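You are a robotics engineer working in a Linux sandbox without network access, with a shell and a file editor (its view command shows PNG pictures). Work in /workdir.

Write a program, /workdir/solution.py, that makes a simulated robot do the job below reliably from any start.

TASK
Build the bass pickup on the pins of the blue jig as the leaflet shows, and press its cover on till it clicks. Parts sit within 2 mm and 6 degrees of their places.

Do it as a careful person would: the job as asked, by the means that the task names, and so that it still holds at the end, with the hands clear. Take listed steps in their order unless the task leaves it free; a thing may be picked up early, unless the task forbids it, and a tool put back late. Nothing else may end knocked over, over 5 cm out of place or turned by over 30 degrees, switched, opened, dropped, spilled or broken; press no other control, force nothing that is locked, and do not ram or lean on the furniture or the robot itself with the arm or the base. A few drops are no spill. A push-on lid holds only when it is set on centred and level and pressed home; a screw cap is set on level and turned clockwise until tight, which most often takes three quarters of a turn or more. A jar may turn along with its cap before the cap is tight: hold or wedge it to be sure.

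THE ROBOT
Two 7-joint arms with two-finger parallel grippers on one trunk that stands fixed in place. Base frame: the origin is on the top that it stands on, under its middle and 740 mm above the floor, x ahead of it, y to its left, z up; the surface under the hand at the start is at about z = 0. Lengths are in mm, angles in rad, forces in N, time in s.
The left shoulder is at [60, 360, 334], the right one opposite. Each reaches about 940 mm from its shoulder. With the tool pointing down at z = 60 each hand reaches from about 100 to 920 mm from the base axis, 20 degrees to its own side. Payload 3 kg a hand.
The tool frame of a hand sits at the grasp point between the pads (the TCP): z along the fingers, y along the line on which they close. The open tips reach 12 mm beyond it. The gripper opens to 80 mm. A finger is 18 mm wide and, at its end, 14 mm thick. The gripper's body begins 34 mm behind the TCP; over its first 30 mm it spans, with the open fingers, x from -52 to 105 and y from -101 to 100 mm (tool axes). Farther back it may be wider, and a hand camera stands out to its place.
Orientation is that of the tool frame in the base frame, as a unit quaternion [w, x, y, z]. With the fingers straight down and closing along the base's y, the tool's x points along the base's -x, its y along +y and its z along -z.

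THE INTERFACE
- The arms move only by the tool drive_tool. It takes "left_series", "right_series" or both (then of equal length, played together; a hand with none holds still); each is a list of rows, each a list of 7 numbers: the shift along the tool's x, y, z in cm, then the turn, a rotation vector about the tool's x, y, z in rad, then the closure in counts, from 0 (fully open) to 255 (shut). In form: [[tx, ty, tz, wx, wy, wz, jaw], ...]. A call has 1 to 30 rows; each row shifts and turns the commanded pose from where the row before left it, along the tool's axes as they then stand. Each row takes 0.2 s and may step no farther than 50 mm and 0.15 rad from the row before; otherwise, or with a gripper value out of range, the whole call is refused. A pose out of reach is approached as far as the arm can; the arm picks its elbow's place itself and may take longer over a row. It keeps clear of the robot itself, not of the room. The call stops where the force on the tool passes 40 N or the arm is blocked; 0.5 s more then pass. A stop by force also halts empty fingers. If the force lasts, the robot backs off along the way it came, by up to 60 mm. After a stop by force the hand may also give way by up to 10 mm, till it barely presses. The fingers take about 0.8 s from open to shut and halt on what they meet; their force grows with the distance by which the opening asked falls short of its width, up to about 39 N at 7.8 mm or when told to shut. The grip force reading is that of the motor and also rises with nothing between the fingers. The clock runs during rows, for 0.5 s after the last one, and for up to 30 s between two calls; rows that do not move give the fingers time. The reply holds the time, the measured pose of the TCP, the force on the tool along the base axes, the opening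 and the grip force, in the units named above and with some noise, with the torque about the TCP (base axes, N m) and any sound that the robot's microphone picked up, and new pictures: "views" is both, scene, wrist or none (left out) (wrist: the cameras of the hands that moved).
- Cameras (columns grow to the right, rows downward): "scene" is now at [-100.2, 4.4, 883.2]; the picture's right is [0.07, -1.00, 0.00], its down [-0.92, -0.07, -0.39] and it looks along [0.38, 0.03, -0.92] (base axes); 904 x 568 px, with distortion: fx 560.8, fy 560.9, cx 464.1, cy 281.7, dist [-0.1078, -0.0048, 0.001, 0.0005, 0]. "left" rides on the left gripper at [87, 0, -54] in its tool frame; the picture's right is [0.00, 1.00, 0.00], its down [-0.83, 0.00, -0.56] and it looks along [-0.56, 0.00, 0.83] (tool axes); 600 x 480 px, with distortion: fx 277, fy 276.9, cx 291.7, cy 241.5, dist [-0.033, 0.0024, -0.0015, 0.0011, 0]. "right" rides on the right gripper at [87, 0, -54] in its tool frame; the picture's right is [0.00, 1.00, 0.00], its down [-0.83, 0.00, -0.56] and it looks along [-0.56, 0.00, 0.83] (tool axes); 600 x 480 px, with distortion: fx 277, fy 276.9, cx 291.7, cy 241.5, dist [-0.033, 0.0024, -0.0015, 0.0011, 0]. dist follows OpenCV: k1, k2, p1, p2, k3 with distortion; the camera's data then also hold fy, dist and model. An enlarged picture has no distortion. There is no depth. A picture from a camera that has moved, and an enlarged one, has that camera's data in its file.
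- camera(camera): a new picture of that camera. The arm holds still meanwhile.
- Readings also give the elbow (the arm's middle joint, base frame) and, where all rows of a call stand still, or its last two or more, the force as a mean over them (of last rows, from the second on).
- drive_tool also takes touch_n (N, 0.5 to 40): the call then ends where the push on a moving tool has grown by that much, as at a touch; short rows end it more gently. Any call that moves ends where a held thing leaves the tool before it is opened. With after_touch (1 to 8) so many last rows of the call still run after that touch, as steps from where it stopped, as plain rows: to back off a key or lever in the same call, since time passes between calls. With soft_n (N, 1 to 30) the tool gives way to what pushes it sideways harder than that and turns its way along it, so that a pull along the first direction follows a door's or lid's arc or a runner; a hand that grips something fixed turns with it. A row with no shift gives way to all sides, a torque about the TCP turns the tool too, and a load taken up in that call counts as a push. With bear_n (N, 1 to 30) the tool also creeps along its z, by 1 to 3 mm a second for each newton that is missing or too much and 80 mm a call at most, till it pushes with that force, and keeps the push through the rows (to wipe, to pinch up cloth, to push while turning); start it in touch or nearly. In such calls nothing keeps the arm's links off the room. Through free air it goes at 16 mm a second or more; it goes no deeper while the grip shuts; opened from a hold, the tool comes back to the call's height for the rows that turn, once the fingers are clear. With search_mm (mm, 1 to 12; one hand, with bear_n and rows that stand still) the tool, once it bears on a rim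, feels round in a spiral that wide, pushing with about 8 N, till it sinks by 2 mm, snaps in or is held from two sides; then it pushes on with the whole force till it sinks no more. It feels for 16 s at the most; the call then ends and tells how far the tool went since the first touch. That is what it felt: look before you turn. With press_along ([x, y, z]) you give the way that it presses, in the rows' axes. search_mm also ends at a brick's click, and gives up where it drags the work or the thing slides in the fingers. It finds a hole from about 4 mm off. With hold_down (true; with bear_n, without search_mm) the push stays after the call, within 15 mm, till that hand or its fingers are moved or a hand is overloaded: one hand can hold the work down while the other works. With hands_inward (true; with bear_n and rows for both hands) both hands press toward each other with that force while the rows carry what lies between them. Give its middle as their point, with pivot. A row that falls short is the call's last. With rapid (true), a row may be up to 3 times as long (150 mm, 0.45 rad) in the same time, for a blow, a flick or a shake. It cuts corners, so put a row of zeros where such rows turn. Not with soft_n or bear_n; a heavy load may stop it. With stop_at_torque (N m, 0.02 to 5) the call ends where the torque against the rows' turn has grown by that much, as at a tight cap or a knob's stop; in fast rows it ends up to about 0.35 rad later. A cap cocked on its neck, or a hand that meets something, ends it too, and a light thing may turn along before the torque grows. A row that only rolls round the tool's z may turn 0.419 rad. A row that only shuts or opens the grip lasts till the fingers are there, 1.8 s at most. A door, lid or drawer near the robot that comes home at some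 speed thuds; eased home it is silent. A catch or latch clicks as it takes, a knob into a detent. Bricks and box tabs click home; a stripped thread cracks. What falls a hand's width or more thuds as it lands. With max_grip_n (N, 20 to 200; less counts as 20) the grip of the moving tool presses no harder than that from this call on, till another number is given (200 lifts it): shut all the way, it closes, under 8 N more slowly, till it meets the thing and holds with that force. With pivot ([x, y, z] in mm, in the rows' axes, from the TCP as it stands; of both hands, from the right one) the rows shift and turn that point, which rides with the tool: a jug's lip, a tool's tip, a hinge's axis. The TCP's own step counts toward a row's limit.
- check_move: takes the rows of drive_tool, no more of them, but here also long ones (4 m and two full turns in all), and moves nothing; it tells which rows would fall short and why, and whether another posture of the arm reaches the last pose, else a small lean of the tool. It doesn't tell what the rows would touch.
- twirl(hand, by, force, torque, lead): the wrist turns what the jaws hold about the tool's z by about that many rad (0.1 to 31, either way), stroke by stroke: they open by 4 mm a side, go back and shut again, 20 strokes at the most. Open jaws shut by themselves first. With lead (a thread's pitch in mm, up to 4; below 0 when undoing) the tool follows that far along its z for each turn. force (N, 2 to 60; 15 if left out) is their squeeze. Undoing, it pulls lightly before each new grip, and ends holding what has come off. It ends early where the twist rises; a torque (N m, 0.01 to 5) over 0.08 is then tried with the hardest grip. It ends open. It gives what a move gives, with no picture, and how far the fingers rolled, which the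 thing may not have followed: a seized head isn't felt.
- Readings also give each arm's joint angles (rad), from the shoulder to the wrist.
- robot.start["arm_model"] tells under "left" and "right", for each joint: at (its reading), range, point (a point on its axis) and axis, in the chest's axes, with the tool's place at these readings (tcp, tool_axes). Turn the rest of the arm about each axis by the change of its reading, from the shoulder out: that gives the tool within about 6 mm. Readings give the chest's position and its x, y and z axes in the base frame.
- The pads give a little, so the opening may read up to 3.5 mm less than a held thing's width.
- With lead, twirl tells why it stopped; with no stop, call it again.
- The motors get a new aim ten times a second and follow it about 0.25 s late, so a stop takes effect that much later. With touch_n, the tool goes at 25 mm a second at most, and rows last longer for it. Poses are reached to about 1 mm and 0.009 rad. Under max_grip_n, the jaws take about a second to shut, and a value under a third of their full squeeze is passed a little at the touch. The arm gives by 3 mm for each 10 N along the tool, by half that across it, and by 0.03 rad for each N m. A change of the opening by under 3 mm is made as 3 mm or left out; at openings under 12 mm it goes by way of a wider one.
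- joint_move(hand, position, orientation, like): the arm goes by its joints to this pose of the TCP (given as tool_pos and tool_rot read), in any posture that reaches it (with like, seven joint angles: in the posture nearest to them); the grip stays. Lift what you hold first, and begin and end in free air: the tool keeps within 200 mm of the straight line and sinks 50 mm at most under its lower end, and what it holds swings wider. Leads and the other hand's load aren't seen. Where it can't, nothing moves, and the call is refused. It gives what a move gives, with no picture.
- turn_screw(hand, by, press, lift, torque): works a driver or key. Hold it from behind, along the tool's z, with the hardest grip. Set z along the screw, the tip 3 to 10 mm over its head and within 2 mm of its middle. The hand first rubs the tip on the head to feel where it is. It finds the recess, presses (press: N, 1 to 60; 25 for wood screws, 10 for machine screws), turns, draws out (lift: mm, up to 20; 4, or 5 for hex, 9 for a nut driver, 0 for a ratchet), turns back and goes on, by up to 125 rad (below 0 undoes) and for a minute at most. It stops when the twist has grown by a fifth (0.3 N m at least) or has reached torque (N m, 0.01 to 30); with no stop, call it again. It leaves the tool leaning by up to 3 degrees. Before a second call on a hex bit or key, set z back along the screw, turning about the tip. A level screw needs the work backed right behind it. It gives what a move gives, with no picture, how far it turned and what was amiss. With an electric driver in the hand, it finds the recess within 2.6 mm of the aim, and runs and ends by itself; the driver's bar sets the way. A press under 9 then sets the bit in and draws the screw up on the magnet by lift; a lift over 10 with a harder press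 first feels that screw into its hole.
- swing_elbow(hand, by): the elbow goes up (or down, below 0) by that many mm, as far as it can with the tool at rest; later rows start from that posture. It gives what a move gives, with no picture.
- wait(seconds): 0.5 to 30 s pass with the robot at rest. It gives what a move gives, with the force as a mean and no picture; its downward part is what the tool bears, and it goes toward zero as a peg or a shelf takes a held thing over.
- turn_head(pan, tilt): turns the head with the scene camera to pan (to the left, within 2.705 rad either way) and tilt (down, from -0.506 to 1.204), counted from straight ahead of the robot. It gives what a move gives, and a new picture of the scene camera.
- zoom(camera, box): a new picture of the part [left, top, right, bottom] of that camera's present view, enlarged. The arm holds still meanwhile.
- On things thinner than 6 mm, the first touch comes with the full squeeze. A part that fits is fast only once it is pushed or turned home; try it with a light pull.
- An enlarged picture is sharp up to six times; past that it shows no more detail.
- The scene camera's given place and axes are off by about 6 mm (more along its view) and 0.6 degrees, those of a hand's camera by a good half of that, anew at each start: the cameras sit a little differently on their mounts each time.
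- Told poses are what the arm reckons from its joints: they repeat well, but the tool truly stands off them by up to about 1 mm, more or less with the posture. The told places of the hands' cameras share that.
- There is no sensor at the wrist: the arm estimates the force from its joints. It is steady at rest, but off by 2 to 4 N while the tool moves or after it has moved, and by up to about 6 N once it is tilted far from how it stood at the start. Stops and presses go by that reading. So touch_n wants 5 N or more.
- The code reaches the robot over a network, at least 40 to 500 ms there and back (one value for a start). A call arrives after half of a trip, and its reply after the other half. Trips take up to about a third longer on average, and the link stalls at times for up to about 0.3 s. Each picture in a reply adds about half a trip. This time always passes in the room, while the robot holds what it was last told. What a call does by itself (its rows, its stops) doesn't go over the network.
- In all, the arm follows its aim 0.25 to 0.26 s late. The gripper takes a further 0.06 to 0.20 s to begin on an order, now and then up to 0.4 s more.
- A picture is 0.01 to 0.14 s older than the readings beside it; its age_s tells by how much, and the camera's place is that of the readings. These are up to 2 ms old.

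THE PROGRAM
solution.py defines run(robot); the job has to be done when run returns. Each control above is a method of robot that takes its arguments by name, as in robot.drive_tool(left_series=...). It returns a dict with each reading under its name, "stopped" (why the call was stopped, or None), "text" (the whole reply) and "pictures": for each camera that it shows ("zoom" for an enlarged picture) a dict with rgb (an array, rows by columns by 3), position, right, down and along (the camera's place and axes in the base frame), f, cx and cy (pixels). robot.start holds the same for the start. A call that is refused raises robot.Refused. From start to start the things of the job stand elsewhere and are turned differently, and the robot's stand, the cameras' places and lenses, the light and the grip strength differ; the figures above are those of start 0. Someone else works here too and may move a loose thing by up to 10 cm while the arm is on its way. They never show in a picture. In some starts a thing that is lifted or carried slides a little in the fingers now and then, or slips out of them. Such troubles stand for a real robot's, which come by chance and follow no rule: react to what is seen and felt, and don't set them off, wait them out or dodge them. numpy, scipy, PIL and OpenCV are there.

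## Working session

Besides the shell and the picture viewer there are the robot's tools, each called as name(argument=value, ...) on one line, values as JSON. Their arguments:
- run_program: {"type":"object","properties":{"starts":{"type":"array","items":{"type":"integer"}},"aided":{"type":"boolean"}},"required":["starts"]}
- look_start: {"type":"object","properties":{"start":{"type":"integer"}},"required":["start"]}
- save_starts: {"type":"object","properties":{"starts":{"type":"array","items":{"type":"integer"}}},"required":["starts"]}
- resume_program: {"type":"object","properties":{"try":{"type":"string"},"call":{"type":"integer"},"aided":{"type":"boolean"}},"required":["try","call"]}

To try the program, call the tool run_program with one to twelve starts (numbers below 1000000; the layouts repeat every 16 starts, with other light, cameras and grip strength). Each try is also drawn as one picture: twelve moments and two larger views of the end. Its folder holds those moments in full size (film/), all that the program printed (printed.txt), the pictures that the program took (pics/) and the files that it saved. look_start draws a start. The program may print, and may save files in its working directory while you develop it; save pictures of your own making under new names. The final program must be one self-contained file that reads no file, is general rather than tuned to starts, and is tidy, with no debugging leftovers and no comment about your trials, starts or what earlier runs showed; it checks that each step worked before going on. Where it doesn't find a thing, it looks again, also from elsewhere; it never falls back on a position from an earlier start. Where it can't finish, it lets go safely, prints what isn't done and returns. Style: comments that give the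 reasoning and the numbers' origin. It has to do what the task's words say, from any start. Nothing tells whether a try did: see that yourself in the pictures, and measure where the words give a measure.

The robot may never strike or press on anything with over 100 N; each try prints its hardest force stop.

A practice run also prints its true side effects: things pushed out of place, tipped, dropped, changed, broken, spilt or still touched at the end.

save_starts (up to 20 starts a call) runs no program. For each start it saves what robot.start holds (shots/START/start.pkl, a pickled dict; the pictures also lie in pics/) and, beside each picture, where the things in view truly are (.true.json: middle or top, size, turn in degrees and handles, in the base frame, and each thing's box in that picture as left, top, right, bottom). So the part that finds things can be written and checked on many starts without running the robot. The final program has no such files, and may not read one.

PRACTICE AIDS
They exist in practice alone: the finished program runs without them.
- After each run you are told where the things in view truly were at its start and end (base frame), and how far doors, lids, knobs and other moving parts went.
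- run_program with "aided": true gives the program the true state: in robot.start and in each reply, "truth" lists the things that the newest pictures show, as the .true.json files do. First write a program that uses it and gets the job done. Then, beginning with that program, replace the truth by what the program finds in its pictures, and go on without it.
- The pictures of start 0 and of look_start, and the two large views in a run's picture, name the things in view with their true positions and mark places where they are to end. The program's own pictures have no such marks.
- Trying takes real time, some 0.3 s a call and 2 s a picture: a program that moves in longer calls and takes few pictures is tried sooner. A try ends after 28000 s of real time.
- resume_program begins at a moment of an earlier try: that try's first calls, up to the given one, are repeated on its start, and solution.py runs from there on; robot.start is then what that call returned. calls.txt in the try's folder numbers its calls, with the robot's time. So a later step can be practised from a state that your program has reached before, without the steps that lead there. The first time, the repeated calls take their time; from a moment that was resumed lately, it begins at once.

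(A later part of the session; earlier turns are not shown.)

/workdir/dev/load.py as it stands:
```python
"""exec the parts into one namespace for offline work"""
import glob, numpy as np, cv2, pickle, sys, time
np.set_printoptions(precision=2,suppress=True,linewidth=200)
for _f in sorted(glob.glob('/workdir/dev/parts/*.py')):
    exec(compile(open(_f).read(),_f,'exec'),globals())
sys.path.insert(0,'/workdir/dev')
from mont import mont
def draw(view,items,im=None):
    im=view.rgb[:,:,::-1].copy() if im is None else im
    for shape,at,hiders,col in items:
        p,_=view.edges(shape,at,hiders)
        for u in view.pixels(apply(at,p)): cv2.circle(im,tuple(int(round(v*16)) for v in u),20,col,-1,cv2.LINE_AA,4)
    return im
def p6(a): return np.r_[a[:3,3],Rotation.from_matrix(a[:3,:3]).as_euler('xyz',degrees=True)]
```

```bash
cd /workdir; cat dev/parts/70_plan.py; cat dev/p2.py; cat dev/p3.py
```

```text
# ---------------------------------------------------------------- choosing how to take a part
# Where a part goes: place is in the axes of the thing it sits on. Its underside is entry mm over
# that place when it can first meet a rim. On its way there the fingertips are tips mm over its
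# underside, and no farther than reach mm from its middle.
Seat = namedtuple("Seat", "shape base place entry tips reach")
# A way to get at a thing: the tool's pose on it, the width that the pads meet there (0 where the
# shut fingertips press on its top), and the opening on the way down.
Grip = namedtuple("Grip", "bias tool width opening")
# A grip, the arm and its posture HOVER mm above, and the pose that the thing is to be brought to.
Move = namedtuple("Move", "cost thing grip arm posture goal seated", defaults=[False])
HOVER = 40.0
# The width that the pads meet, and where along a part they may. Only the baseplate's end posts
# are high enough to grip.
GRIPS = {PLATE: (52.4, (38, -38)), SPACER: (6.8, (0, 20, -20, 37, -37)),
         MAGNET: (13.2, (0, 20, -20, 35, -35)), COIL: (23.7, (0, 19, -19, 32, -32)),
         POLE: (9.4, (0, 3.5, -3.5, 5.5, -5.5)), COVER: (57.2, (0, 20, -20, 38, -38))}


def fingertips(ground, yaw, offset, tips, lean):
    """The tool's pose with the fingertips' lowest edge tips mm over a level pose, and offset mm
    from it on the side away from the camera. A leaning pad grips near its low corner."""
    corner = -np.clip(lean / (30 * DEG), -1, 1) * 6
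    height = tips + (9 - abs(corner)) * abs(np.sin(lean))
    return ground @ flat(0, 0, yaw) @ hand_pose((offset, 0, height), 0, lean) @ pose((-corner, 0, -TIP))


def hand_is_clear(tools, solids):
    """A quick test of the gripper's body alone against the room and the robot's fixed parts."""
    balls = np.array([np.c_[apply(tool, LINKS[6][:, :3]), LINKS[6][:, 3]] for tool in tools])
    return (solids.ball_gaps(balls) > 3) & (gaps(balls, np.vstack([MAST, BASES])) > SELF_GAP)


class Planner:
    """Finds the next move for a part: straight to its seat if an upright grip serves at both
    ends, else first to an open spot, carried or, where no grip fits, dragged."""

    def __init__(self, room, arms):
        self.room, self.arms = room, arms
        self.spots = np.zeros((0, 2))     # where the table was seen to be bare
        self.failed = []                  # tool poses at which something went wrong

    def failures_at(self, thing):
        return sum(np.hypot(*(tool[:2, 3] - thing.middle[:2])) < 10 + thing.shape.size[0] / 2 for tool in self.failed)

    def penalty(self, tool):
        return 2 * sum(apart(tool, failed) < 10 and np.linalg.norm(between(tool, failed)[3:]) < 0.5
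                       for failed in self.failed)

    def grips(self, thing, heights, offsets, leans, yaws=(0, 180)):
        """The grips that have room, best first."""
        ground, solids, found = thing.ground, self.room.solids(thing), []
        if thing.shape is POLE and thing.upright:
            # Any side will do; close by another thing, only those in line with that one.
            near = min((t for t in self.room.things if t.shape is not POLE),
                       key=lambda t: Solids([(t.at, t.shape.boxes, 0)]).box_gaps(thing.at, POLE.boxes)[0])
            ground, yaws = flat(*ground[:2, 3], yaw_of(near.at), ground[2, 3]), np.arange(0, 360, 22.5)
        ways = list(itertools.product(yaws, offsets, heights, leans))
        tools = [fingertips(ground, yaw * DEG, offset, tips, lean * DEG) for yaw, offset, tips, lean in ways]
        for (yaw, offset, tips, lean), tool, clear in zip(ways, tools, hand_is_clear(tools, solids)):
            end_on = not thing.upright and yaw % 180
            width = POLE.size[2] if end_on else GRIPS[thing.shape][0]
            # The fingers come down 1.5 to 4 mm wide of each side.
            down = [shifted(tool, z=z) for z in (0, 10, 20)]
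            gap = clear and not (end_on and offset) and solids.box_gaps(down, finger_boxes(width, width + 3)).min()
            if gap > 1:
                # A part that reaches toward the camera is seen better.
                bias = (abs(offset) - offset / 3) / thing.shape.size[0] + abs(lean * DEG) + 0.2 * max(5 - gap, 0)
                bias += 0.03 * (tips - min(heights)) + bool(end_on) + self.penalty(tool)
                found.append(Grip(bias, tool, width, width + 3 + min(2 * (gap - 1), 5)))
        return sorted(found, key=lambda grip: grip.bias)

    def reach(self, arm, tool, solids):
        """The posture above a tool pose from which the arm gets down to it, and its cost."""
        found = arm.best_postures([tool, shifted(tool, z=HOVER)], solids)
        return (found[0][1], found[1]) if found else (None, np.inf)

    def best_move(self, thing, grips, goals):
        """The cheapest move by either arm, or None. goals(move, hold) gives a further cost and a
        pose for the thing when it is held so."""
        solids, moves, best = self.room.solids(thing), [], None
        for grip, arm in itertools.product(grips[:120], self.arms):
            posture, cost = self.reach(arm, grip.tool, solids) if len(moves) < 32 else (None, 0)
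            if posture is not None:
                cost += grip.bias + 0.25 * min(abs(posture - arm.joints).max(), 2) + 0.3 * arm.parked
                moves.append(Move(cost, thing, grip, arm, posture, None))
        for move in sorted(moves, key=lambda m: m.cost):
            if not best or move.cost < best.cost:
                extra, goal = goals(move, inverse(move.grip.tool) @ thing.at)
                if goal is not None and (not best or move.cost + extra < best.cost):
                    best = move._replace(cost=move.cost + extra, goal=goal)
        return best

    def seat_grips(self, thing, seat):
        return self.grips(thing, [seat.tips], [x for x in GRIPS[thing.shape][1] if abs(x) <= seat.reach], [0])

    def to_seat(self, thing, seat):
        solids, known = self.room.solids(thing), {}

        def goals(move, hold):
            # Every part fits either way round, and a pole with any turn about its axis.
            spun = yaw_of(hand_pose((0, 0, 0), 0) @ hold) if thing.shape is POLE else 0
            ways = []
            for yaw in (0, np.pi):
                goal = seat.base.at @ pose(seat.place) @ flat(0, 0, yaw + spun)
                tool = goal @ inverse(hold)
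                key = move.arm, *np.round(tool[:3], 1).ravel()
                if key not in known:
                    known[key] = self.reach(move.arm, shifted(tool, z=seat.entry / 2), solids)
                above, cost = known[key]
                if above is not None:
                    ways.append((1.5 * cost + 0.1 * abs(above - move.posture).max() + self.penalty(tool), goal))
            return min(ways, key=lambda way: way[0], default=(0, None))

        move = thing.upright and self.best_move(thing, self.seat_grips(thing, seat), goals)
        return move and move._replace(seated=True)

    def open_spot(self, arm, posture, thing, hold, rest):
        """A pose for a held thing, resting as given on an open spot that this arm reaches; or None."""
        solids = self.room.solids(thing)
        balls = np.c_[self.spots, np.tile((5, thing.shape.size.max() / 2), (len(self.spots), 1))]
        room = self.room.solids(thing, floor=-200).ball_gaps(balls[:, None])
        # Both arms work best midway between the robot and the leaflets. A lying pole needs room
        # for a hand that leans low over it.
        awkward = np.hypot(*(self.spots - (310, 0.2 * arm.model.shoulder[1])).T) + np.maximum(self.spots[:, 0] - 350, 0)
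        order = np.argsort(awkward + 6 * np.maximum((40 if rest[2, 2] ** 2 > 0.5 else 110) - room, 0))
        for spot in self.spots[order[room[order] > 20]][:24:3]:
            ways = []
            for yaw in np.arange(0, 360, 30) * DEG:
                goal = flat(*spot, yaw) @ rest
                tool = goal @ inverse(hold)
                if hand_is_clear([tool], solids)[0] and solids.box_gaps(tool, finger_boxes(0, 30))[0] > 3:
                    above, cost = self.reach(arm, tool, solids)
                    if above is not None:
                        ways.append((cost + 0.1 * abs(above - posture).max() + self.penalty(tool), goal))
            if ways:
                return min(ways, key=lambda way: way[0])[1]
        return None

    def carried(self, thing, _=None):
        """A move by any grip to an open spot."""
        heights = [3.5] if thing.shape is not POLE else [8, 16] if thing.upright else [1.5]
        grips = self.grips(thing, heights, GRIPS[thing.shape][1], (0, 15, -15, 30, -28, 45, 55),
                           (0, 180) if thing.upright else (0, 90, 180, 270))
        rest = LEVEL if thing.upright else LYING
        return self.best_move(thing, grips, lambda move, hold: (0, self.open_spot(move.arm, move.posture, thing, hold, rest)))

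    def stood_up(self, thing, _=None):
        """The gripper's body keeps off the table from a lean of -33 degrees to one of 51. Taken at
        one and set down at the other, a lying pole is 6 degrees from upright; it stands up to 17."""
        def goals(move, hold):
            turned = hand_pose((0, 0, 0), 0, -33 * DEG) @ hold
            low_end = apply(turned, [(0, 0, 0), (0, 0, POLE.size[2])])
            x, y, z = low_end[low_end[:, 2].argmin()]
            return 0, self.open_spot(move.arm, move.posture, thing, hold, shifted(turned, -x, -y, 0.4 - z))

        return not thing.upright and self.best_move(thing, self.grips(thing, [1.0], [5], [51]), goals)

    def dragged(self, thing, seat):
        """A move that presses the shut fingertips on a part's top and slides it to where a grip fits.
        That takes the gripper's short side, not its long one, near whatever was in the way."""
        if thing.shape in (POLE, PLATE):
            return None
        solids, start, grips = self.room.solids(thing), thing.at, []
        for yaw, lean, offset in itertools.product((90, 105, 75, 270, 285, 255), (0, -8, -16, -25), (0, -4)):
            tool = fingertips(thing.ground, yaw * DEG, offset * (not lean), thing.shape.size[2], lean * DEG)
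            if hand_is_clear([tool], solids)[0] and solids.box_gaps(tool, finger_boxes(0))[0] > 1:
                grips.append(Grip(0.1 * abs(lean) + 0.02 * abs(yaw % 180 - 90) - 0.05 * offset + self.penalty(tool), tool, 0, 0))
        tight = min(solids.box_gaps(shifted(start, z=3), thing.shape.boxes)[0] - 0.5, 4)

        def goals(move, hold):
            for far, way, turn in sorted(itertools.product(range(20, 150, 15), range(-75, 80, 15), (0, 20, -20)),
                                         key=lambda slide: slide[0] + 0.3 * abs(slide[1]) + 0.5 * abs(slide[2])):
                step = -far * np.array([np.cos(way * DEG), np.sin(way * DEG)])
                path = [shifted(start @ flat(0, 0, turn * DEG * share), *(step * share)) for share in np.linspace(0, 1, far // 6)]
                tools = [at @ inverse(hold) for at in path]
                if (solids.box_gaps([shifted(at, z=3) for at in path], thing.shape.boxes).min() > tight
                        and solids.box_gaps(tools, finger_boxes(0)).min() > 1 and hand_is_clear(tools, solids).all()):
                    # It may lag behind the fingers, so a grip has to fit 10 mm short of the end, too.
                    fits = True
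                    for thing.at in (path[-1], shifted(path[-1], *-10 * unit(step))):
                        fits = fits and self.seat_grips(thing, seat)
                    thing.at = start
                    if fits and move.arm.best_postures(tools[::3], solids):
                        return 0, path[-1]
            return 0, None

        return self.best_move(thing, sorted(grips, key=lambda grip: grip.bias)[:3], goals)

    def next_move(self, seat):
        """The next move toward getting a part onto this seat."""
        # The nearest go first, which clears the way to the others; those that gave trouble last.
        things = sorted(self.room.loose(seat.shape), key=lambda t: apart(t.at, seat.base.at) + 1000 * self.failures_at(t))
        if not things:
            raise Setback(f"no loose {seat.shape.name} is in sight")
        for thing in things:
            for way in (self.to_seat, self.stood_up, self.carried, self.dragged):
                move = way(thing, seat)
                if move:
                    return move
        for thing in sorted(self.room.loose(*GRIPS), key=lambda t: apart(t.at, things[0].at)):
            move = thing not in things and apart(thing.at, things[0].at) < 150 and self.carried(thing)
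            if move:
                return move
        raise Setback(f"no grip fits the {seat.shape.name}")
import pickle, time
np.set_printoptions(precision=2,suppress=True,linewidth=200)
NAMES={'brass baseplate':PLATE,'ceramic bar magnet':MAGNET,'maple spacer':SPACER,'wound coil':COIL,'steel pole piece':POLE,'cream pickup cover':COVER,'pole block':BLOCK}
LOG=[]
def p6(a): return np.r_[a[:3,3],Rotation.from_matrix(a[:3,:3]).as_euler('xyz',degrees=True)]
def d6(a,b):
    d=between(a,b); d[3:]/=DEG; return d
def keep(tag,view,items):
    im=view.rgb[:,:,::-1].copy()
    for shape,at,hid in items:
        p,_=view.edges(shape,at,hid)
        for u in view.pixels(apply(at,p)): cv2.circle(im,tuple(int(round(v*16)) for v in u),16,(0,0,255),-1,cv2.LINE_AA,4)
    cv2.putText(im,'%d %s'%(len(LOG),tag),(5,20),0,.6,(0,255,255),2)
    cv2.imwrite('v%03d.jpg'%len(LOG),im)
    LOG.append(dict(tag=tag,pic=dict(rgb=view.rgb,f=view.f,cx=view.centre[0],cy=view.centre[1]),pose=view.pose,tool=view.tool,items=[(s.name,a,h) for s,a,h in items]))
def calibrate(a):
    F=OpenFingers(); pts=F.outline(0)[0]
    vs=[a.look(apply(a.tool,pts[pts[:,1]*s>0]),9) for s in SIDES]
    vs=[View(dict(rgb=v.rgb,f=v.f,cx=v.centre[0],cy=v.centre[1]),CAMERA) for v in vs]
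    res=[]
    for dz in(-5,-2.5,0,2.5,5):
        g=np.mean([sweep(F,pose((0,0,dz)),v,[],10,0) for v in vs],0)
        res.append(fit(F,g,(4,4,4,.35,.35,.35),vs,reach=1.2))
    D,s=max(res,key=lambda r:r[1])
    a.mount=inverse(CAMERA)@inverse(D)@CAMERA
    c=CAMERA@a.mount; print('cal',a.side,[round(r[1],2) for r in res],c[:3,3]-CAMERA[:3,3],100*Rotation.from_matrix(c[:3,:3]@CAMERA[:3,:3].T).as_rotvec())
def hiders(a,view,*but):
    return a.room.hiders(*but)+[(view.tool,finger_boxes(a.width))]
def run(robot):
    try: job(robot)
    finally: pickle.dump(LOG,open('log.pkl','wb'))
def job(robot):
    room=Room(); rd=dict(robot.start)
    arms={s:Arm(robot,s,room,rd) for s in('left','right')}
    arms['left'].other,arms['right'].other=arms['right'],arms['left']
    room.fixtures.append((flat(623,-24,2*DEG)@pose((-96.5,0,0),(0,20*DEG,0)),np.array([[(0,-210,0),(150,700,282.)]]),0))
    for a in arms.values():
        a.drive((shifted(a.aim,z=60),40)); a.travel(PARKED); calibrate(a)
    truth=robot.camera(camera='scene')['truth']
    for t in truth:
        if t['name'] in NAMES and t['name']!='pole block': room.things.append(Thing(NAMES[t['name']],flat(*t['centre'][:2],t['yaw']*DEG),2))
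    room.things.append(Thing(BLOCK,flat(249,-167,-92*DEG),2))
    jig=Thing(JIG,flat(341,-7,-90*DEG),1); jig.fitted=True; room.things.append(jig)
    slab=(np.eye(4),np.array([[(-900,-900,0),(900,900,15.)]]),0)
    def travel(a,q):
        if abs(a.other.joints-PARKED).max()>.05: travel(a.other,PARKED) if q is not PARKED else None
        room.fixtures.append(slab)
        try: a.travel(q)
        finally: room.fixtures.pop()
    def turned(shape): return np.arange(0,360,30)*DEG if shape is POLE else (0,np.pi)
    def do(shape,seatfn,ref,tips,offsets,entry,opening=6):
        best=None
        for th in room.all(shape,False):
            for a,yaw,off in itertools.product(arms.values(),turned(shape),offsets):
                g=hand_pose((off,0,tips+TIP),yaw); T=th.at@g
                sol=room.solids(th); w=shape.size[1]
                gap=sol.box_gaps([T,shifted(T,z=20)],finger_boxes(w,w+6)).min()
                if gap<2: continue
                r=a.best_postures([T,shifted(T,z=40)],sol)
                if not r: continue
                for flip in(0,np.pi):
                    fl=flip if shape is not POLE else flip-yaw
                    P=seatfn()@flat(0,0,fl)@g
                    r2=a.best_postures([shifted(P,z=8),shifted(P,z=entry+20)],sol)
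                    if not r2: continue
                    c=r[1]+1.5*r2[1]+.1*max(0,8-gap)+.1*abs(r[0][1]-r2[0][1]).max()+(.3 if abs(a.joints-PARKED).max()<.05 else 0)+off*1e-3*np.cos(yaw)
                    if best is None or c<best[0]: best=(c,th,a,g,fl,r[0],r2[0])
            if best and best[0]<1.2: break
        if not best: print('NO GRASP',shape.name); return None
        c,th,a,g,fl,qa,qb=best; w=shape.size[1]
        print('==',shape.name,th.at[:2,3],a.side,'cost %.2f'%c,qa[0],qb[0],'t',rd['time'])
        a.opening=min(80,w+24); travel(a,qa[1]); a.set_opening(a.opening)
        v=a.look(th.corners(),10); hid=hiders(a,v,th)
        at,s=fit(shape,sweep(shape,th.at,v,hid,8,0 if shape is POLE else 5*DEG),(4,4,.5,.15,.15,.01 if shape is POLE else 4),[v],hid,1.0)
        keep('pick '+shape.name,v,[(shape,at,hid)]); print(' seen',p6(at),'sup %.2f'%s)
        if s<.5:
            tr=[t for t in robot.camera(camera='scene')['truth'] if NAMES.get(t['name']) is shape]; print(tr)
            t=min(tr,key=lambda t:np.hypot(*(t['centre'][:2]-th.at[:2,3]))); th.at=flat(*t['centre'][:2],t['yaw']*DEG); return do(shape,seatfn,ref,tips,offsets,entry,opening)
        th.at=flat(at[0,3],at[1,3],yaw_of(at),at[2,3]); T=th.at@g
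        a.opening=w+7; a.drive((shifted(T,z=shape.size[2]-tips+4),12),(T,3),touch_n=8)
        print(' at grasp',d6(T,a.tool),a.read('force'),rd['stopped'])
        a.set_opening(0); print(' grip',a.width,a.read('finger_force'),a.read('force'),d6(T,a.tool))
        hold=inverse(a.tool)@th.at; a.held,a.hold=th,hold
        a.drive((shifted(T,z=5),3),(shifted(T,z=40),12)); print(' lifted',a.width,rd['stopped'])
        travel(a,qb[1])
        P=seatfn()@flat(0,0,fl)@g; a.drive((shifted(P,z=entry+4),8))
        v=a.look(np.vstack([th.corners(),ref.corners()]),5)
        hid=hiders(a,v,th); g0=v.tool@a.hold
        at,s=fit(shape,g0,(1.5,1,.6,1,.25,1) if shape is not POLE else (1.5,1.5,.6,1,1,.01),[v],hid,1.2); a.hold=inverse(v.tool)@at; th.at=at
        print(' in hand moved',d6(g0,at),'sup %.2f'%s,'hold',p6(a.hold))
        hid2=hiders(a,v,ref)
        rat,s2=fit(ref.shape,sweep(ref.shape,ref.at,v,hid2,3,1*DEG),(3,3,.7,.2,.2,2),[v],hid2,.8)
        print(' target moved',d6(ref.at,rat),'sup %.2f'%s2,p6(rat))
        keep('hover '+shape.name,v,[(shape,at,hid),(ref.shape,rat,hid2)])
        D=rat@inverse(ref.at)
        for t in room.things:
            if t.fitted: t.at=D@t.at
        seat=seatfn()@flat(0,0,fl)
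        if shape is POLE: seat=seat@flat(0,0,wrap(yaw_of(th.at)-yaw_of(seat)))
        P=seat@inverse(a.hold)
        sol=room.solids(th); hs=np.arange(0,12,.25)
        for t in room.things:
            if t.fitted: t.doubt=.3
        gp=room.solids(th).box_gaps([shifted(P,z=h) for h in hs],finger_boxes(w,w+opening)); low=hs[np.argmax(gp>.7)]
        print(' release height',low)
        for h,pace in((entry+1,3),(max(low,entry-3),1),(max(low,3.8),2),(low,1)):
            if h>a.aim[2,3]-P[2,3]-.1: continue
            a.drive((shifted(P,z=h),pace),touch_n=10); print('  h',h,d6(seat,a.tool@a.hold),a.read('force'),a.read('ft_torque'),rd['stopped'],[l for l in rd['text'].split('\n') if 'sound' in l or 'click' in l])
            if rd['stopped']: break
        if shape is COVER:
            r=a.drive((a.aim,1),(a.aim,1),(a.aim,1),(a.aim,1),(a.aim,1),(a.aim,1),bear_n=25); print(r['text'])
        a.held=None; a.set_opening(w+opening); print(' opened',a.width,a.read('force'))
        a.drive((shifted(a.aim,z=8),4),(shifted(P,z=entry+22),12))
        th.at=seat; v=a.look(np.vstack([th.corners(),ref.corners()]),5); hid=hiders(a,v,th); hid2=hiders(a,v,ref)
        rat,s2=fit(ref.shape,ref.at,(1,1,.7,.2,.2,1),[v],hid2,.8); seat=rat@inverse(ref.at)@seat
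        at,s=fit(shape,seat,(1,1,1.5,3,2,.01 if shape is POLE else 1),[v],hid,1.2)
        print(' seated',d6(seat,at),'sup %.2f'%s,'ref',d6(ref.at,rat),'%.2f'%s2)
        keep('seated '+shape.name,v,[(shape,at,hid),(ref.shape,rat,hid2)])
        th.at=ref.at@inverse(rat)@at; th.fitted=True
        return th
    plate=do(PLATE,lambda:jig.at@pose((0,0,19.3)),jig,4,(-38,38),9)
    for s in SIDES: do(SPACER,lambda:plate.at@pose((0,s*20.95,1.9)),plate,3.6,(0,),12.5,5)
    # the magnet of this start lies too near the leaflet: drag it out from the top first
    m=room.all(MAGNET)[0]; a=arms['right']
    T=hand_pose((m.at[0,3]-2,m.at[1,3],8+15),0,-20*DEG)
    r=a.best_postures([T,shifted(T,z=35)],room.solids(m)); print('drag',r)
    a.opening=0; travel(a,r[0][1]); a.set_opening(0)
    a.drive((shifted(T,z=3),10)); a.drive((shifted(T,z=-3),.7),touch_n=5); print(' touch',a.tool[:3,3],a.read('force'),rd['stopped'])
    a.drive((shifted(a.aim,x=-12,y=-20),4),(shifted(a.aim,x=-110,y=-25),6)); print(' dragged',a.tool[:3,3],a.read('force'),rd['stopped'])
    a.drive((shifted(a.aim,z=40),10)); travel(a,PARKED)
    t=[t for t in robot.camera(camera='scene')['truth'] if NAMES.get(t['name']) is MAGNET][0]; print(t); m.at=flat(*t['centre'][:2],t['yaw']*DEG)
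    do(MAGNET,lambda:plate.at@pose((0,0,1.9)),plate,5.2,(0,),12.5,4)
    coils=[do(COIL,lambda:plate.at@pose((0,s*12.3,9.8)),plate,tips,(0,),e,5) for s,tips,e in((-1,6,4.6),(1,10,13))]
    for c in coils:
        for x in POLE_XS: do(POLE,lambda:c.at@pose((x,0,-5)),c,17,(0,),18,4)
    do(COVER,lambda:plate.at@pose((0,0,1.9)),plate,8,(0,),27)
    for a in arms.values(): travel(a,PARKED)
import pickle
def scene(robot,points=None):
    lens=robot.start['pictures']['scene']; size=np.array(lens['rgb'].shape[1::-1])
    if points is None: box=[0,0,*size.tolist()]
    else:
        uv=View(lens,told_camera(lens)).pixels(points).astype(float); c=np.array([lens['cx'],lens['cy']])
        uv=c+(uv-c)*(1+lens['dist'][0]*np.minimum((((uv-c)/lens['f'])**2).sum(1,keepdims=True),1.5))
        lo,hi=np.clip(uv.min(0),0,size-60),np.clip(uv.max(0),60,size); box=[*lo.tolist(),*hi.tolist()]
    return robot.zoom(camera='scene',box=box)['pictures']['zoom']
def run(robot):
    room=Room(); rd=dict(robot.start); out={}
    arms={s:Arm(robot,s,room,rd) for s in('left','right')}
    arms['left'].other,arms['right'].other=arms['right'],arms['left']
    room.fixtures.append((np.eye(4),np.array([[(450,-900,0),(900,900,270.)]]),0))
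    for a in (arms['right'],arms['left']):
        a.drive((shifted(a.aim,z=60),40)); a.travel(PARKED)
    a=arms['right']; pts=OpenFingers().outline(0)[0]
    out['fingers']=[(lambda v:dict(rgb=v.rgb,f=v.f,cx=v.centre[0],cy=v.centre[1]))(a.look(apply(a.tool,pts[pts[:,1]*s>0]),9)) for s in SIDES]
    full=scene(robot); v=View(full,told_camera(full))
    X,Y=np.meshgrid(np.arange(150,480,3.),np.arange(-800,400,3.),indexing='ij')
    m=v.sample(v.rgb,np.dstack([X,Y,0*X+19])).astype(float)
    blue=cv2.blur(((m[...,2]>1.25*m[...,1])&(m[...,2]>1.5*m[...,0])).astype(np.float32),(25,25))
    i=np.unravel_index(blue.argmax(),blue.shape); jy=Y[i]; print('jig',X[i],jy,blue.max())
    out['full']=full; out['tiles']=[]
    for x0,x1 in((-10,320),(280,610)):
        for y0,y1 in((-540,-30),(-110,400)):
            out['tiles'].append(scene(robot,np.array([(x,jy+y,0) for x in(x0,x1) for y in(y0,y1)])))
    out['rd']={k:v for k,v in rd.items() if k!='pictures'}
    pickle.dump(out,open('log.pkl','wb'))
```

```bash
cd /workdir; cat dev/s0.py dev/s4.py dev/s5.py; ls runs | tail -20; ls runs/* | head -60; ls pics | head -40; ls shots
```

```text
exec(open('/workdir/dev/load.py').read())
import json
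def log(n): return pickle.load(open(glob.glob('/workdir/runs/01[23]_start%d/log.pkl'%n)[0],'rb'))
def truth(n):
    return list({(t['name'],tuple(t['centre'])):t for f in glob.glob('/workdir/shots/%d/pics/*.true.json'%(n%16)) for t in json.load(open(f))['things']}.values())
def rect(views,x0,x1,y0,y1,step=1.0,z=0):
    X,Y=np.meshgrid(np.arange(x1,x0,-step),np.arange(y1,y0,-step),indexing='ij')
    P=np.dstack([X,Y,0*X+z]); out=np.zeros(P.shape,np.uint8); done=np.zeros(X.shape,bool)
    for v in views:
        m=v.shows(P)&~done; out[m]=v.sample(v.rgb,P)[m]; done|=m
    return out
exec(open('/workdir/dev/s0.py').read())
NAMES={'brass baseplate':PLATE,'ceramic bar magnet':MAGNET,'maple spacer':SPACER,'wound coil':COIL,'steel pole piece':POLE,'cream pickup cover':COVER,'pole block':BLOCK}
COUNTS={JIG:1,BLOCK:1,COVER:1,PLATE:1,COIL:2,MAGNET:1,SPACER:2,POLE:12}
def make(n):
    L=log(n); vs=[View(p,told_camera(p)) for p in L['tiles']+[L['full']]]
    sp=np.vstack([MAST[:12],BASES]+[np.hstack(Kinematics(s,L['rd']).spheres(np.array(L['rd'][s+'_joint angles'])))[0] for s in('left','right')])
    jy=[-7,-29,-47,-62,-131,-17,-422,-35,-92,-23,-11,22,-326,-128,-20,28][n%16]
    return Map(vs,(-20,-1000),(680,520),sp)
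if __name__=='__main__':
  ims=[]
  for n in map(int,sys.argv[1:]):
    t0=time.time(); M=make(n); t1=time.time(); F=M.find(COUNTS,[]); t2=time.time()
    T=[t for t in truth(n) if t['name'] in NAMES]
    off=np.median([min((f.middle[:2]-t['centre'][:2] for t in T if NAMES[t['name']] is f.shape),key=np.linalg.norm) for f in F if f.shape not in(JIG,BLOCK,POLE)],0)
    msg=[]; used=set(); errs=[]
    for t in T:
        c=[f for f in F if f.shape is NAMES[t['name']] and np.hypot(*(f.middle[:2]-off-t['centre'][:2]))<10 and (tilt_of(f.at)>1)==(t['tilt']>45)]
        if c: used.add(c[0]); errs.append(np.hypot(*(c[0].middle[:2]-off-t['centre'][:2])))
        else: msg.append('MISS %s %s'%(t['name'],t['centre'][:2]))
    for f in F:
        if f not in used and f.shape not in(JIG,BLOCK): msg.append('EXTRA %s %s tilt %d %.2f %.2f'%(f.shape.name,(f.middle[:2]-off).round(),tilt_of(f.at)/DEG,f.support,0))
    print(n,'t %.1f %.1f'%(t1-t0,t2-t1),'off',off,'maxerr %.1f'%max(errs),' '.join('%s%.0f/%.0f'%(f.shape.name[0] if tilt_of(f.at)<1 else 'L',f.support*100,0) for f in F),msg)
__n=__name__; __name__='x'
exec(open('/workdir/dev/s4.py').read())
import os
class FakeRobot:
    def __init__(s,rd): s.start=rd
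def world(n):
    f='/workdir/dev/cache%d.pkl'%n
    if not os.path.exists(f):
        M=make(n); F=M.find({**COUNTS,POLE:8},[]); T=[t for t in truth(n) if t['name'] in NAMES]
        off=np.median([min((f.middle[:2]-t['centre'][:2] for t in T if NAMES[t['name']] is f.shape),key=np.linalg.norm) for f in F if f.shape not in(JIG,BLOCK,POLE)],0)
        D=flat(*-off); things=[]
        for t in T: things.append((NAMES[t['name']].name,flat(*t['centre'][:2],t['yaw']*DEG)@(LYING if t['tilt']>45 else LEVEL)))
        for t in F:
            t.at=D@t.at
            if not t.upright and t.support>.43 and t.middle[0]>20 and abs(t.middle[1])<380:
                for i,(nm,a) in enumerate(things):
                    if nm=='pole' and np.hypot(*(Thing(POLE,a).middle-t.middle)[:2])<10: things[i]=('pole',flat(*Thing(POLE,a).middle[:2],yaw_of(t.ground))@LYING)
            if t.upright and t.support>.6 and abs(t.middle[1])<450 and not any(nm==t.shape.name and np.hypot(*(Thing(t.shape,a).middle-t.middle)[:2])<12 for nm,a in things) and not (t.shape is POLE and t.middle[1]>300): things.append((t.shape.name,flat(*t.at[:2,3],yaw_of(t.at))))
        if not any(nm=='block' for nm,_ in things): things.append(('block',flat(F[0].at[0,3]-90,F[0].at[1,3]-160,np.pi/2)))
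        fx=[(D@a,b,d) for a,b,d in M.fixtures()]
        ok=cv2.erode(np.uint8(M.bare),np.ones((15,15)))[::16,::16]>0
        pickle.dump((things,fx,M.places[::16,::16][ok][:,:2]-off,log(n)['rd']),open(f,'wb'))
    things,fx,spots,rd=pickle.load(open(f,'rb'))
    SH={s.name:s for s in COUNTS}
    room=Room(); room.fixtures=fx; room.things=[Thing(SH[nm],a) for nm,a in things]
    arms=[Arm(FakeRobot(rd),s,room,dict(rd)) for s in('left','right')]; arms[0].other,arms[1].other=arms[1],arms[0]
    P=Planner(room,arms); P.spots=spots
    return room,arms,P
def seats(jig):
    plate=yield Seat(PLATE,jig,(0,0,19.3),9,4,38)
    for s in SIDES: yield Seat(SPACER,plate,(0,s*20.95,1.9),12.5,3.6,20)
    yield Seat(MAGNET,plate,(0,0,1.9),12.5,5,20)
    c1=yield Seat(COIL,plate,(0,-12.2,9.8),4.6,6,19)
    c2=yield Seat(COIL,plate,(0,12.2,9.8),13,10,19)
    for c in(c1,c2):
        for x in POLE_XS: yield Seat(POLE,c,(x,0,-5),18,17,5.5)
    yield Seat(COVER,plate,(0,0,1.9),27,8,0)
def lean_of(T): return np.arcsin(T[2,0])/DEG
if __n=='__main__':
  for n in map(int,sys.argv[1:]):
    room,arms,P=world(n); jig=room.loose(JIG)[0]; jig.fitted=True; g=seats(jig); th=None; out=[]; T0=time.time()
    while True:
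        try: seat=g.send(th)
        except StopIteration: break
        for k in range(6):
            t0=time.time()
            try: m=P.next_move(seat)
            except Setback as e:
                out.append('\n     <<%s %.0fs>>'%(e,time.time()-t0)); th=(room.loose(seat.shape) or [Thing(POLE,LEVEL)])[0]; break
            th=m.thing
            if m.seated: out.append('%s%s%.1f'%(seat.shape.name[0],m.arm.side[0].upper(),m.cost)); break
            out.append('\n     <%s %s%s: %s %s lean %.0f cost %.1f to %s tilt %.0f %.0fs>'%(th.shape.name,th.middle[:2].round(),'' if th.upright else ' LYING','carry' if m.grip.width else 'DRAG',m.arm.side,lean_of(m.grip.tool),m.cost,m.goal[:2,3].round(),tilt_of(m.goal)/DEG,time.time()-t0))
            th.at=m.goal
            if th.shape is POLE and abs(th.at[2,2])>.7: th.at=flat(*th.middle[:2])
        th.at=seat.base.at@pose(seat.place); th.fitted=True
    print(n%16,'%.0fs'%(time.time()-T0),*out,flush=True)
008_start0
009_start0
010_start0
011_start0
012_start16
012_start17
012_start18
012_start19
012_start20
012_start21
012_start22
012_start23
013_start24
013_start25
013_start26
013_start27
013_start28
013_start29
013_start30
013_start31
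runs/002_start0:
calls.txt
film
film.png
pics
printed.txt
solution.py

runs/003_start0:
calls.txt
film
film.png
pics
printed.txt
solution.py

runs/004_start0:
calls.txt
film
film.png
log.pkl
pics
printed.txt
solution.py

runs/005_start0:
calls.txt
film
film.png
pics
printed.txt
solution.py

runs/006_start0:
calls.txt
film
film.png
log.pkl
pics
printed.txt
solution.py

runs/007_start0:
calls.txt
film
film.png
log.pkl
pics
printed.txt
solution.py

runs/008_start0:
calls.txt
film
film.png
log.pkl
pics
printed.txt
solution.py

a.png
b.png
l0.png
m.png
m0.png
m1.png
m2.png
m3.png
0
1
10
11
12
13
14
15
2
3
4
5
6
7
8
9
```

View /workdir/start0/pics/000_scene.png

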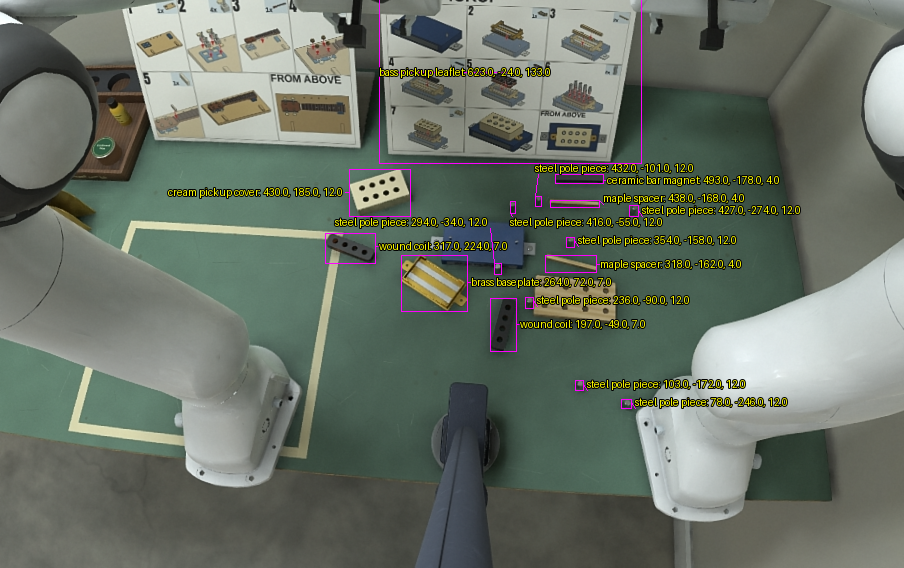

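```bash
cd /workdir; ls runs; ls runs/001*/pics runs/002*/pics runs/003*/pics | head -80; cat runs/011_start0/printed.txt | head -80; head -40 runs/011_start0/calls.txt | cut -c1-220
```

```text
002_start0
003_start0
004_start0
005_start0
006_start0
007_start0
008_start0
009_start0
010_start0
011_start0
012_start16
012_start17
012_start18
012_start19
012_start20
012_start21
012_start22
012_start23
013_start24
013_start25
013_start26
013_start27
013_start28
013_start29
013_start30
013_start31
runs/002_start0/pics:
000_left.json
000_left.png
000_right.json
000_right.png
000_scene.json
000_scene.png
001_zoom.json
001_zoom.png
002_zoom.json
002_zoom.png
003_zoom.json
003_zoom.png
004_zoom.json
004_zoom.png
006_scene.json
006_scene.png
007_zoom.json
007_zoom.png

runs/003_start0/pics:
000_left.json
000_left.png
000_right.json
000_right.png
000_scene.json
000_scene.png
002_scene.json
002_scene.png
003_zoom.json
003_zoom.png
004_zoom.json
004_zoom.png
005_zoom.json
005_zoom.png
006_zoom.json
006_zoom.png
007_zoom.json
007_zoom.png
008_zoom.json
008_zoom.png
009_zoom.json
009_zoom.png
cal left [np.float64(0.33), np.float64(0.86), np.float64(0.88), np.float64(0.88), np.float64(0.28)] [-1.05 -2.48 -0.7 ] [ 0.28  0.45 -0.12]
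cal right [np.float64(0.24), np.float64(0.3), np.float64(0.49), np.float64(0.86), np.float64(0.86)] [-0.27 -2.67 -3.3 ] [ 0.57  0.28 -0.17]
== baseplate [264.  72.] right cost 0.97 [1.14 0.43 0.   2.55 0.   0.17 0.09] [ 0.84  0.31  0.    2.63  0.    0.2  -0.73] t 6.7
 seen [264.37  72.58  -0.38   0.08   0.01  59.89] sup 0.98
 at grasp [-0.26 -0.07  0.72 -0.04 -0.16 -0.21] [-0.4  1.6  0.6] None
 grip 52.1 39.2 [1.3 0.5 0.8] [-0.35 -0.02  0.32 -0.04 -0.16 -0.21]
 lifted 52.1 None
 in hand moved [-0.12 -0.1   0.49  0.35  0.14  0.03] sup 0.95 hold [ -37.49   -0.23   15.3  -179.7    -0.29 -179.82]
 target moved [-1.12 -1.32  0.3   0.06 -0.36  0.02] sup 0.88 [339.68  -5.88   0.3    0.06  -0.36 -89.98]
 release height 2.25
  h 10 [-0.08  0.17  9.76 -0.04 -0.15  0.2 ] [0.4 1.4 1.9] [-0.25  0.26 -0.02] None []
  h 6 [-0.08  0.02  9.26 -0.04 -0.15  0.12] [0.3 1.1 2.5] [-0.17  0.28  0.05] stopped in row 3 (right hand): the force on the tool changed by as much as was asked; the commanded pose now lies on the row's line, as far along as the tool got []
 opened 63.1 [0.2 0.7 2.3]
 seated [-0.73 -0.32  0.34  0.11 -0.04  0.14] sup 0.93 ref [ 0.57  0.19 -0.03 -0.16  0.36  0.14] 0.77
== spacer [ 438. -168.] right cost 0.63 [ 0.47  0.41  0.    2.59  0.    0.14 -1.12] [ 0.88  0.37 -0.01  2.49  0.    0.29 -0.71] t 27.2
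 seen [ 437.87 -167.86    0.12    0.01    0.08  -88.55] sup 0.93
 at grasp [ 0.64 -0.31 -0.18  0.   -0.16 -0.01] [1.  1.7 2.7] None
 grip 5.3 39.6 [0.9 1.6 2.7] [ 0.64 -0.31 -0.18  0.   -0.16 -0.01]
 lifted 5.3 None
 in hand moved [ 0.35  0.55  0.3   0.31 -0.05  0.33] sup 0.86 hold [  -0.25   -0.23   15.48 -179.69    0.22   -0.33]
 target moved [-1.39 -0.38  0.26  0.12 -0.38  0.06] sup 0.92 [340.37  -7.88  20.2    0.18  -0.06  90.21]
 release height 0.5
  h 13.5 [ 0.78 -0.76 12.78  0.   -0.12 -0.05] [-0.4  1.9  0.2] [-0.2   0.07 -0.05] None []
  h 9.5 [-0.11 -0.25  9.68  0.   -0.12 -0.05] [1.1 0.2 0.9] [-0.09  0.17 -0.15] None []
  h 3.8 [-0.11 -0.33  4.18  0.   -0.12 -0.05] [0.7 0.2 2. ] [0.01 0.18 0.05] None []
  h 0.5 [-0.22 -0.1   0.68  0.08 -0.04 -0.05] [1.  0.1 1.6] [-0.03  0.19  0.14] None []
 opened 11.4 [1.  0.  1.6]
 seated [-0.2  -0.11 -0.18  0.18  0.56  0.04] sup 1.00 ref [ 0.45  0.2  -0.32  0.1  -0.02 -0.01] 0.94
NO GRASP spacer
drag (array([[ 0.83,  0.53, -0.35,  2.61,  0.02, -0.27,  0.53],
       [ 0.91,  0.42, -0.44,  2.65, -0.  , -0.19,  0.53]]), np.float64(0.5906599719413927))
 touch [ 490.9 -178.    22.5] [0.9 1.3 2.3] stopped in row 9 (right hand): the force on the tool changed by as much as was asked; the commanded pose now lies on the row's line, as far along as the tool got
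 dragged [ 381.2 -203.    23.1] [0.5 1.1 1.5] None
{'name': 'ceramic bar magnet', 'centre': [493.0, -178.0, 4.0], 'size': [88.0, 13.0, 8.0], 'yaw': -86.0, 'tilt': 0, 'foot_top_z': [0.0, 8.0]}
NO GRASP magnet
== coil [317. 224.] right cost 0.83 [ 1.16  0.76  0.    1.83 -0.    0.56 -0.1 ] [ 0.87  0.33  0.01  2.52 -0.    0.3  -0.7 ] t 66.3
 seen [ 316.92  223.63   -0.09    0.01   -0.03 -108.02] sup 0.94
 at grasp [-0.47 -0.25 -0.09 -0.07  0.09 -0.04] [1.4 2.2 2.7] None
 grip 22.8 39.2 [1.5 2.2 3.1] [-0.5  -0.34 -0.19 -0.07  0.09 -0.04]
 lifted 22.8 None
 in hand moved [-0.49  0.41  0.02  0.01  0.04  0.14] sup 0.93 hold [  -0.02   -0.09   18.18 -179.92   -0.14   -0.1 ]
 target moved [ 0.27  0.26  0.05  0.06 -0.18 -0.02] sup 0.91 [340.1   -7.61  20.25   0.24  -0.24  90.2 ]
 release height 0.0
  h 5.6 [ 0.05  0.02  5.42 -0.   -0.11  0.07] [0.2 1.9 2.1] [-0.05  0.2   0.02] None []
  h 1.5999999999999996 [ 0.06  0.04  1.72 -0.   -0.11  0.07] [0.5 1.4 0.9] [-0.17  0.06 -0.01] None []
  h 0.0 [ 0.24  0.07  0.13  0.08 -0.02  0.07] [ 0.7 -0.2  0.8] [-0.07  0.11  0.04] None []
 opened 28.9 [ 0.7 -0.3  1.3]
 seated [ 1.28  1.57 -0.66  5.53 -0.97 -0.68] sup 0.50 ref [ 0.1  -0.1  -0.28 -0.03  0.12  0.04] 0.95
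== coil [197. -49.] right cost 1.48 [ 1.16  0.29  0.    2.85  0.   -0.   -1.79] [ 0.9   0.29  0.02  2.57 -0.    0.28 -0.66] t 88.2
 seen [196.86 -49.21  -0.1   -0.03  -0.05 168.92] sup 0.97
 at grasp [ 0.02 -0.11 -0.2   0.11 -0.01 -0.18] [ 0.6 -0.2  0.7] None
 grip 22.4 38.7 [ 1.7 -0.9  1.3] [ 0.02 -0.11 -0.3   0.11 -0.01 -0.18]
 lifted 22.4 None
 in hand moved [ 0.03 -0.45  0.04 -0.38  0.02  0.15] sup 0.96 hold [  -0.04   -0.29   22.26  179.74   -0.03 -179.97]
 target moved [ 0.1   0.07 -0.18  0.06 -0.08  0.21] sup 0.94 [340.03  -7.51  20.07   0.29  -0.33  90.4 ]
 release height 3.5
  h 14 [ 0.04  0.09 14.   -0.23  0.19 -0.11] [1.4 1.3 1.2] [-0.15  0.45  0.11] None []
  h 10 [-0.29  0.07 10.2  -0.24  0.19 -0.27] [0.3 0.1 0.1] [-0.08  0.06  0.16] None []
  h 3.8 [-0.01 -0.05  5.8  -0.24  0.19 -0.27] [ 1.4 -0.6  2.3] [-0.1   0.27 -0.02] stopped in row 4 (right hand): the force on the tool changed by as much as was asked; the commanded pose now lies on the row's line, as far along as the tool got []
 opened 28.5 [0.2 0.8 2.5]
 seated [-2.52  0.44  3.12 -0.06  2.57  0.5 ] sup 0.51 ref [ 0.21 -0.3  -0.1  -0.21  0.   -0.13] 0.98
== pole [416. -55.] right cost 0.71 [ 0.71  0.43  0.    2.47 -0.    0.25 -0.36] [ 0.97  0.35 -0.06  2.48 -0.22  0.28 -0.44] t 107.6
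 seen [415.8  -54.96   0.36   0.02   0.03  31.  ] sup 0.91
 at grasp [ 0.08  0.07  0.06 -0.04 -0.16 -0.08] [1.4 1.1 1.1] None
 grip 8.0 39.4 [1.5 1.1 1.1] [ 0.17  0.02  0.06 -0.04 -0.16 -0.08]
 lifted 8.0 None
 in hand moved [ 0.09 -0.26  0.17 -0.32 -0.3  -0.  ] sup 0.93 hold [  -0.04   -0.31   28.76  179.56    0.18 -149.92]
 target moved [1.94 0.38 0.51 0.02 0.21 0.67] sup 0.56 [354.28 -10.68  29.69   5.25  -0.46 -89.63]
 release height 7.25
  h 19 [ 0.86 -1.61 19.01 -0.11 -0.28 -0.03] [1.3 1.7 1.4] [-0.17  0.29 -0.06] None []
  h 15 [ 1.31 -1.19 18.62 -0.11 -0.28 -0.03] [0.4 0.  8.8] [-0.24  0.27 -0.14] None []
  h 7.25 [ 2.14 -1.61 18.35 -0.11 -0.28 -0.03] [1.  0.1 2.8] [-0.03  0.26 -0.04] stopped in row 3 (right hand): the force on the tool changed by as much as was asked; the commanded pose now lies on the row's line, as far along as the tool got []
 opened 12.9 [1.5 0.2 2.5]
 seated [-0.63 -0.43  0.33 -0.41 -1.52 -0.  ] sup 0.38 ref [ 0.71  0.35  2.05 -0.03 -0.15  0.3 ] 0.53
== pole [ 432. -101.] right cost 0.73 [ 0.61  0.4   0.    2.52  0.    0.22 -0.67] [ 0.96  0.32 -0.08  2.53 -0.22  0.24 -0.48] t 127.3
 seen [ 431.59 -100.64    0.4    -0.02    0.    -77.  ] sup 0.93
 at grasp [-0.23 -0.26  0.3  -0.18 -0.14  0.25] [-0.2  0.8  1.7] None
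 grip 8.0 38.3 [-0.2  0.8  1.7] [-0.23 -0.26  0.2  -0.18 -0.14  0.25]
 lifted 8.0 None
 in hand moved [ 0.38  0.38  0.15  0.44 -0.29  0.  ] sup 0.94 hold [   0.43   -0.36   28.65 -179.47    0.5   -30.24]
1 1.0 s drive_tool
2 3.2 s joint_move
3 3.3 s zoom
4 3.5 s zoom
5 5.2 s drive_tool
6 6.7 s joint_move
7 6.9 s zoom
8 7.1 s zoom
9 7.7 s camera
10 10.0 s joint_move
11 11.8 s joint_move
12 12.6 s drive_tool
13 12.7 s zoom
14 15.8 s drive_tool
15 17.5 s drive_tool
16 19.1 s drive_tool
17 21.1 s joint_move
18 22.1 s drive_tool
19 22.2 s zoom
20 23.6 s drive_tool
21 24.8 s drive_tool
22 25.8 s drive_tool
23 27.2 s drive_tool
24 27.4 s zoom
25 29.2 s joint_move
26 30.4 s drive_tool
27 30.5 s zoom
28 33.2 s drive_tool
29 34.2 s drive_tool
30 35.9 s drive_tool
31 37.5 s joint_move
32 38.5 s drive_tool
33 38.6 s zoom
34 40.0 s drive_tool
35 41.4 s drive_tool
36 42.6 s drive_tool
37 44.0 s drive_tool
38 45.1 s drive_tool
39 46.7 s drive_tool
40 46.8 s zoomls: cannot access 'runs/001*/pics': No such file or directory
```

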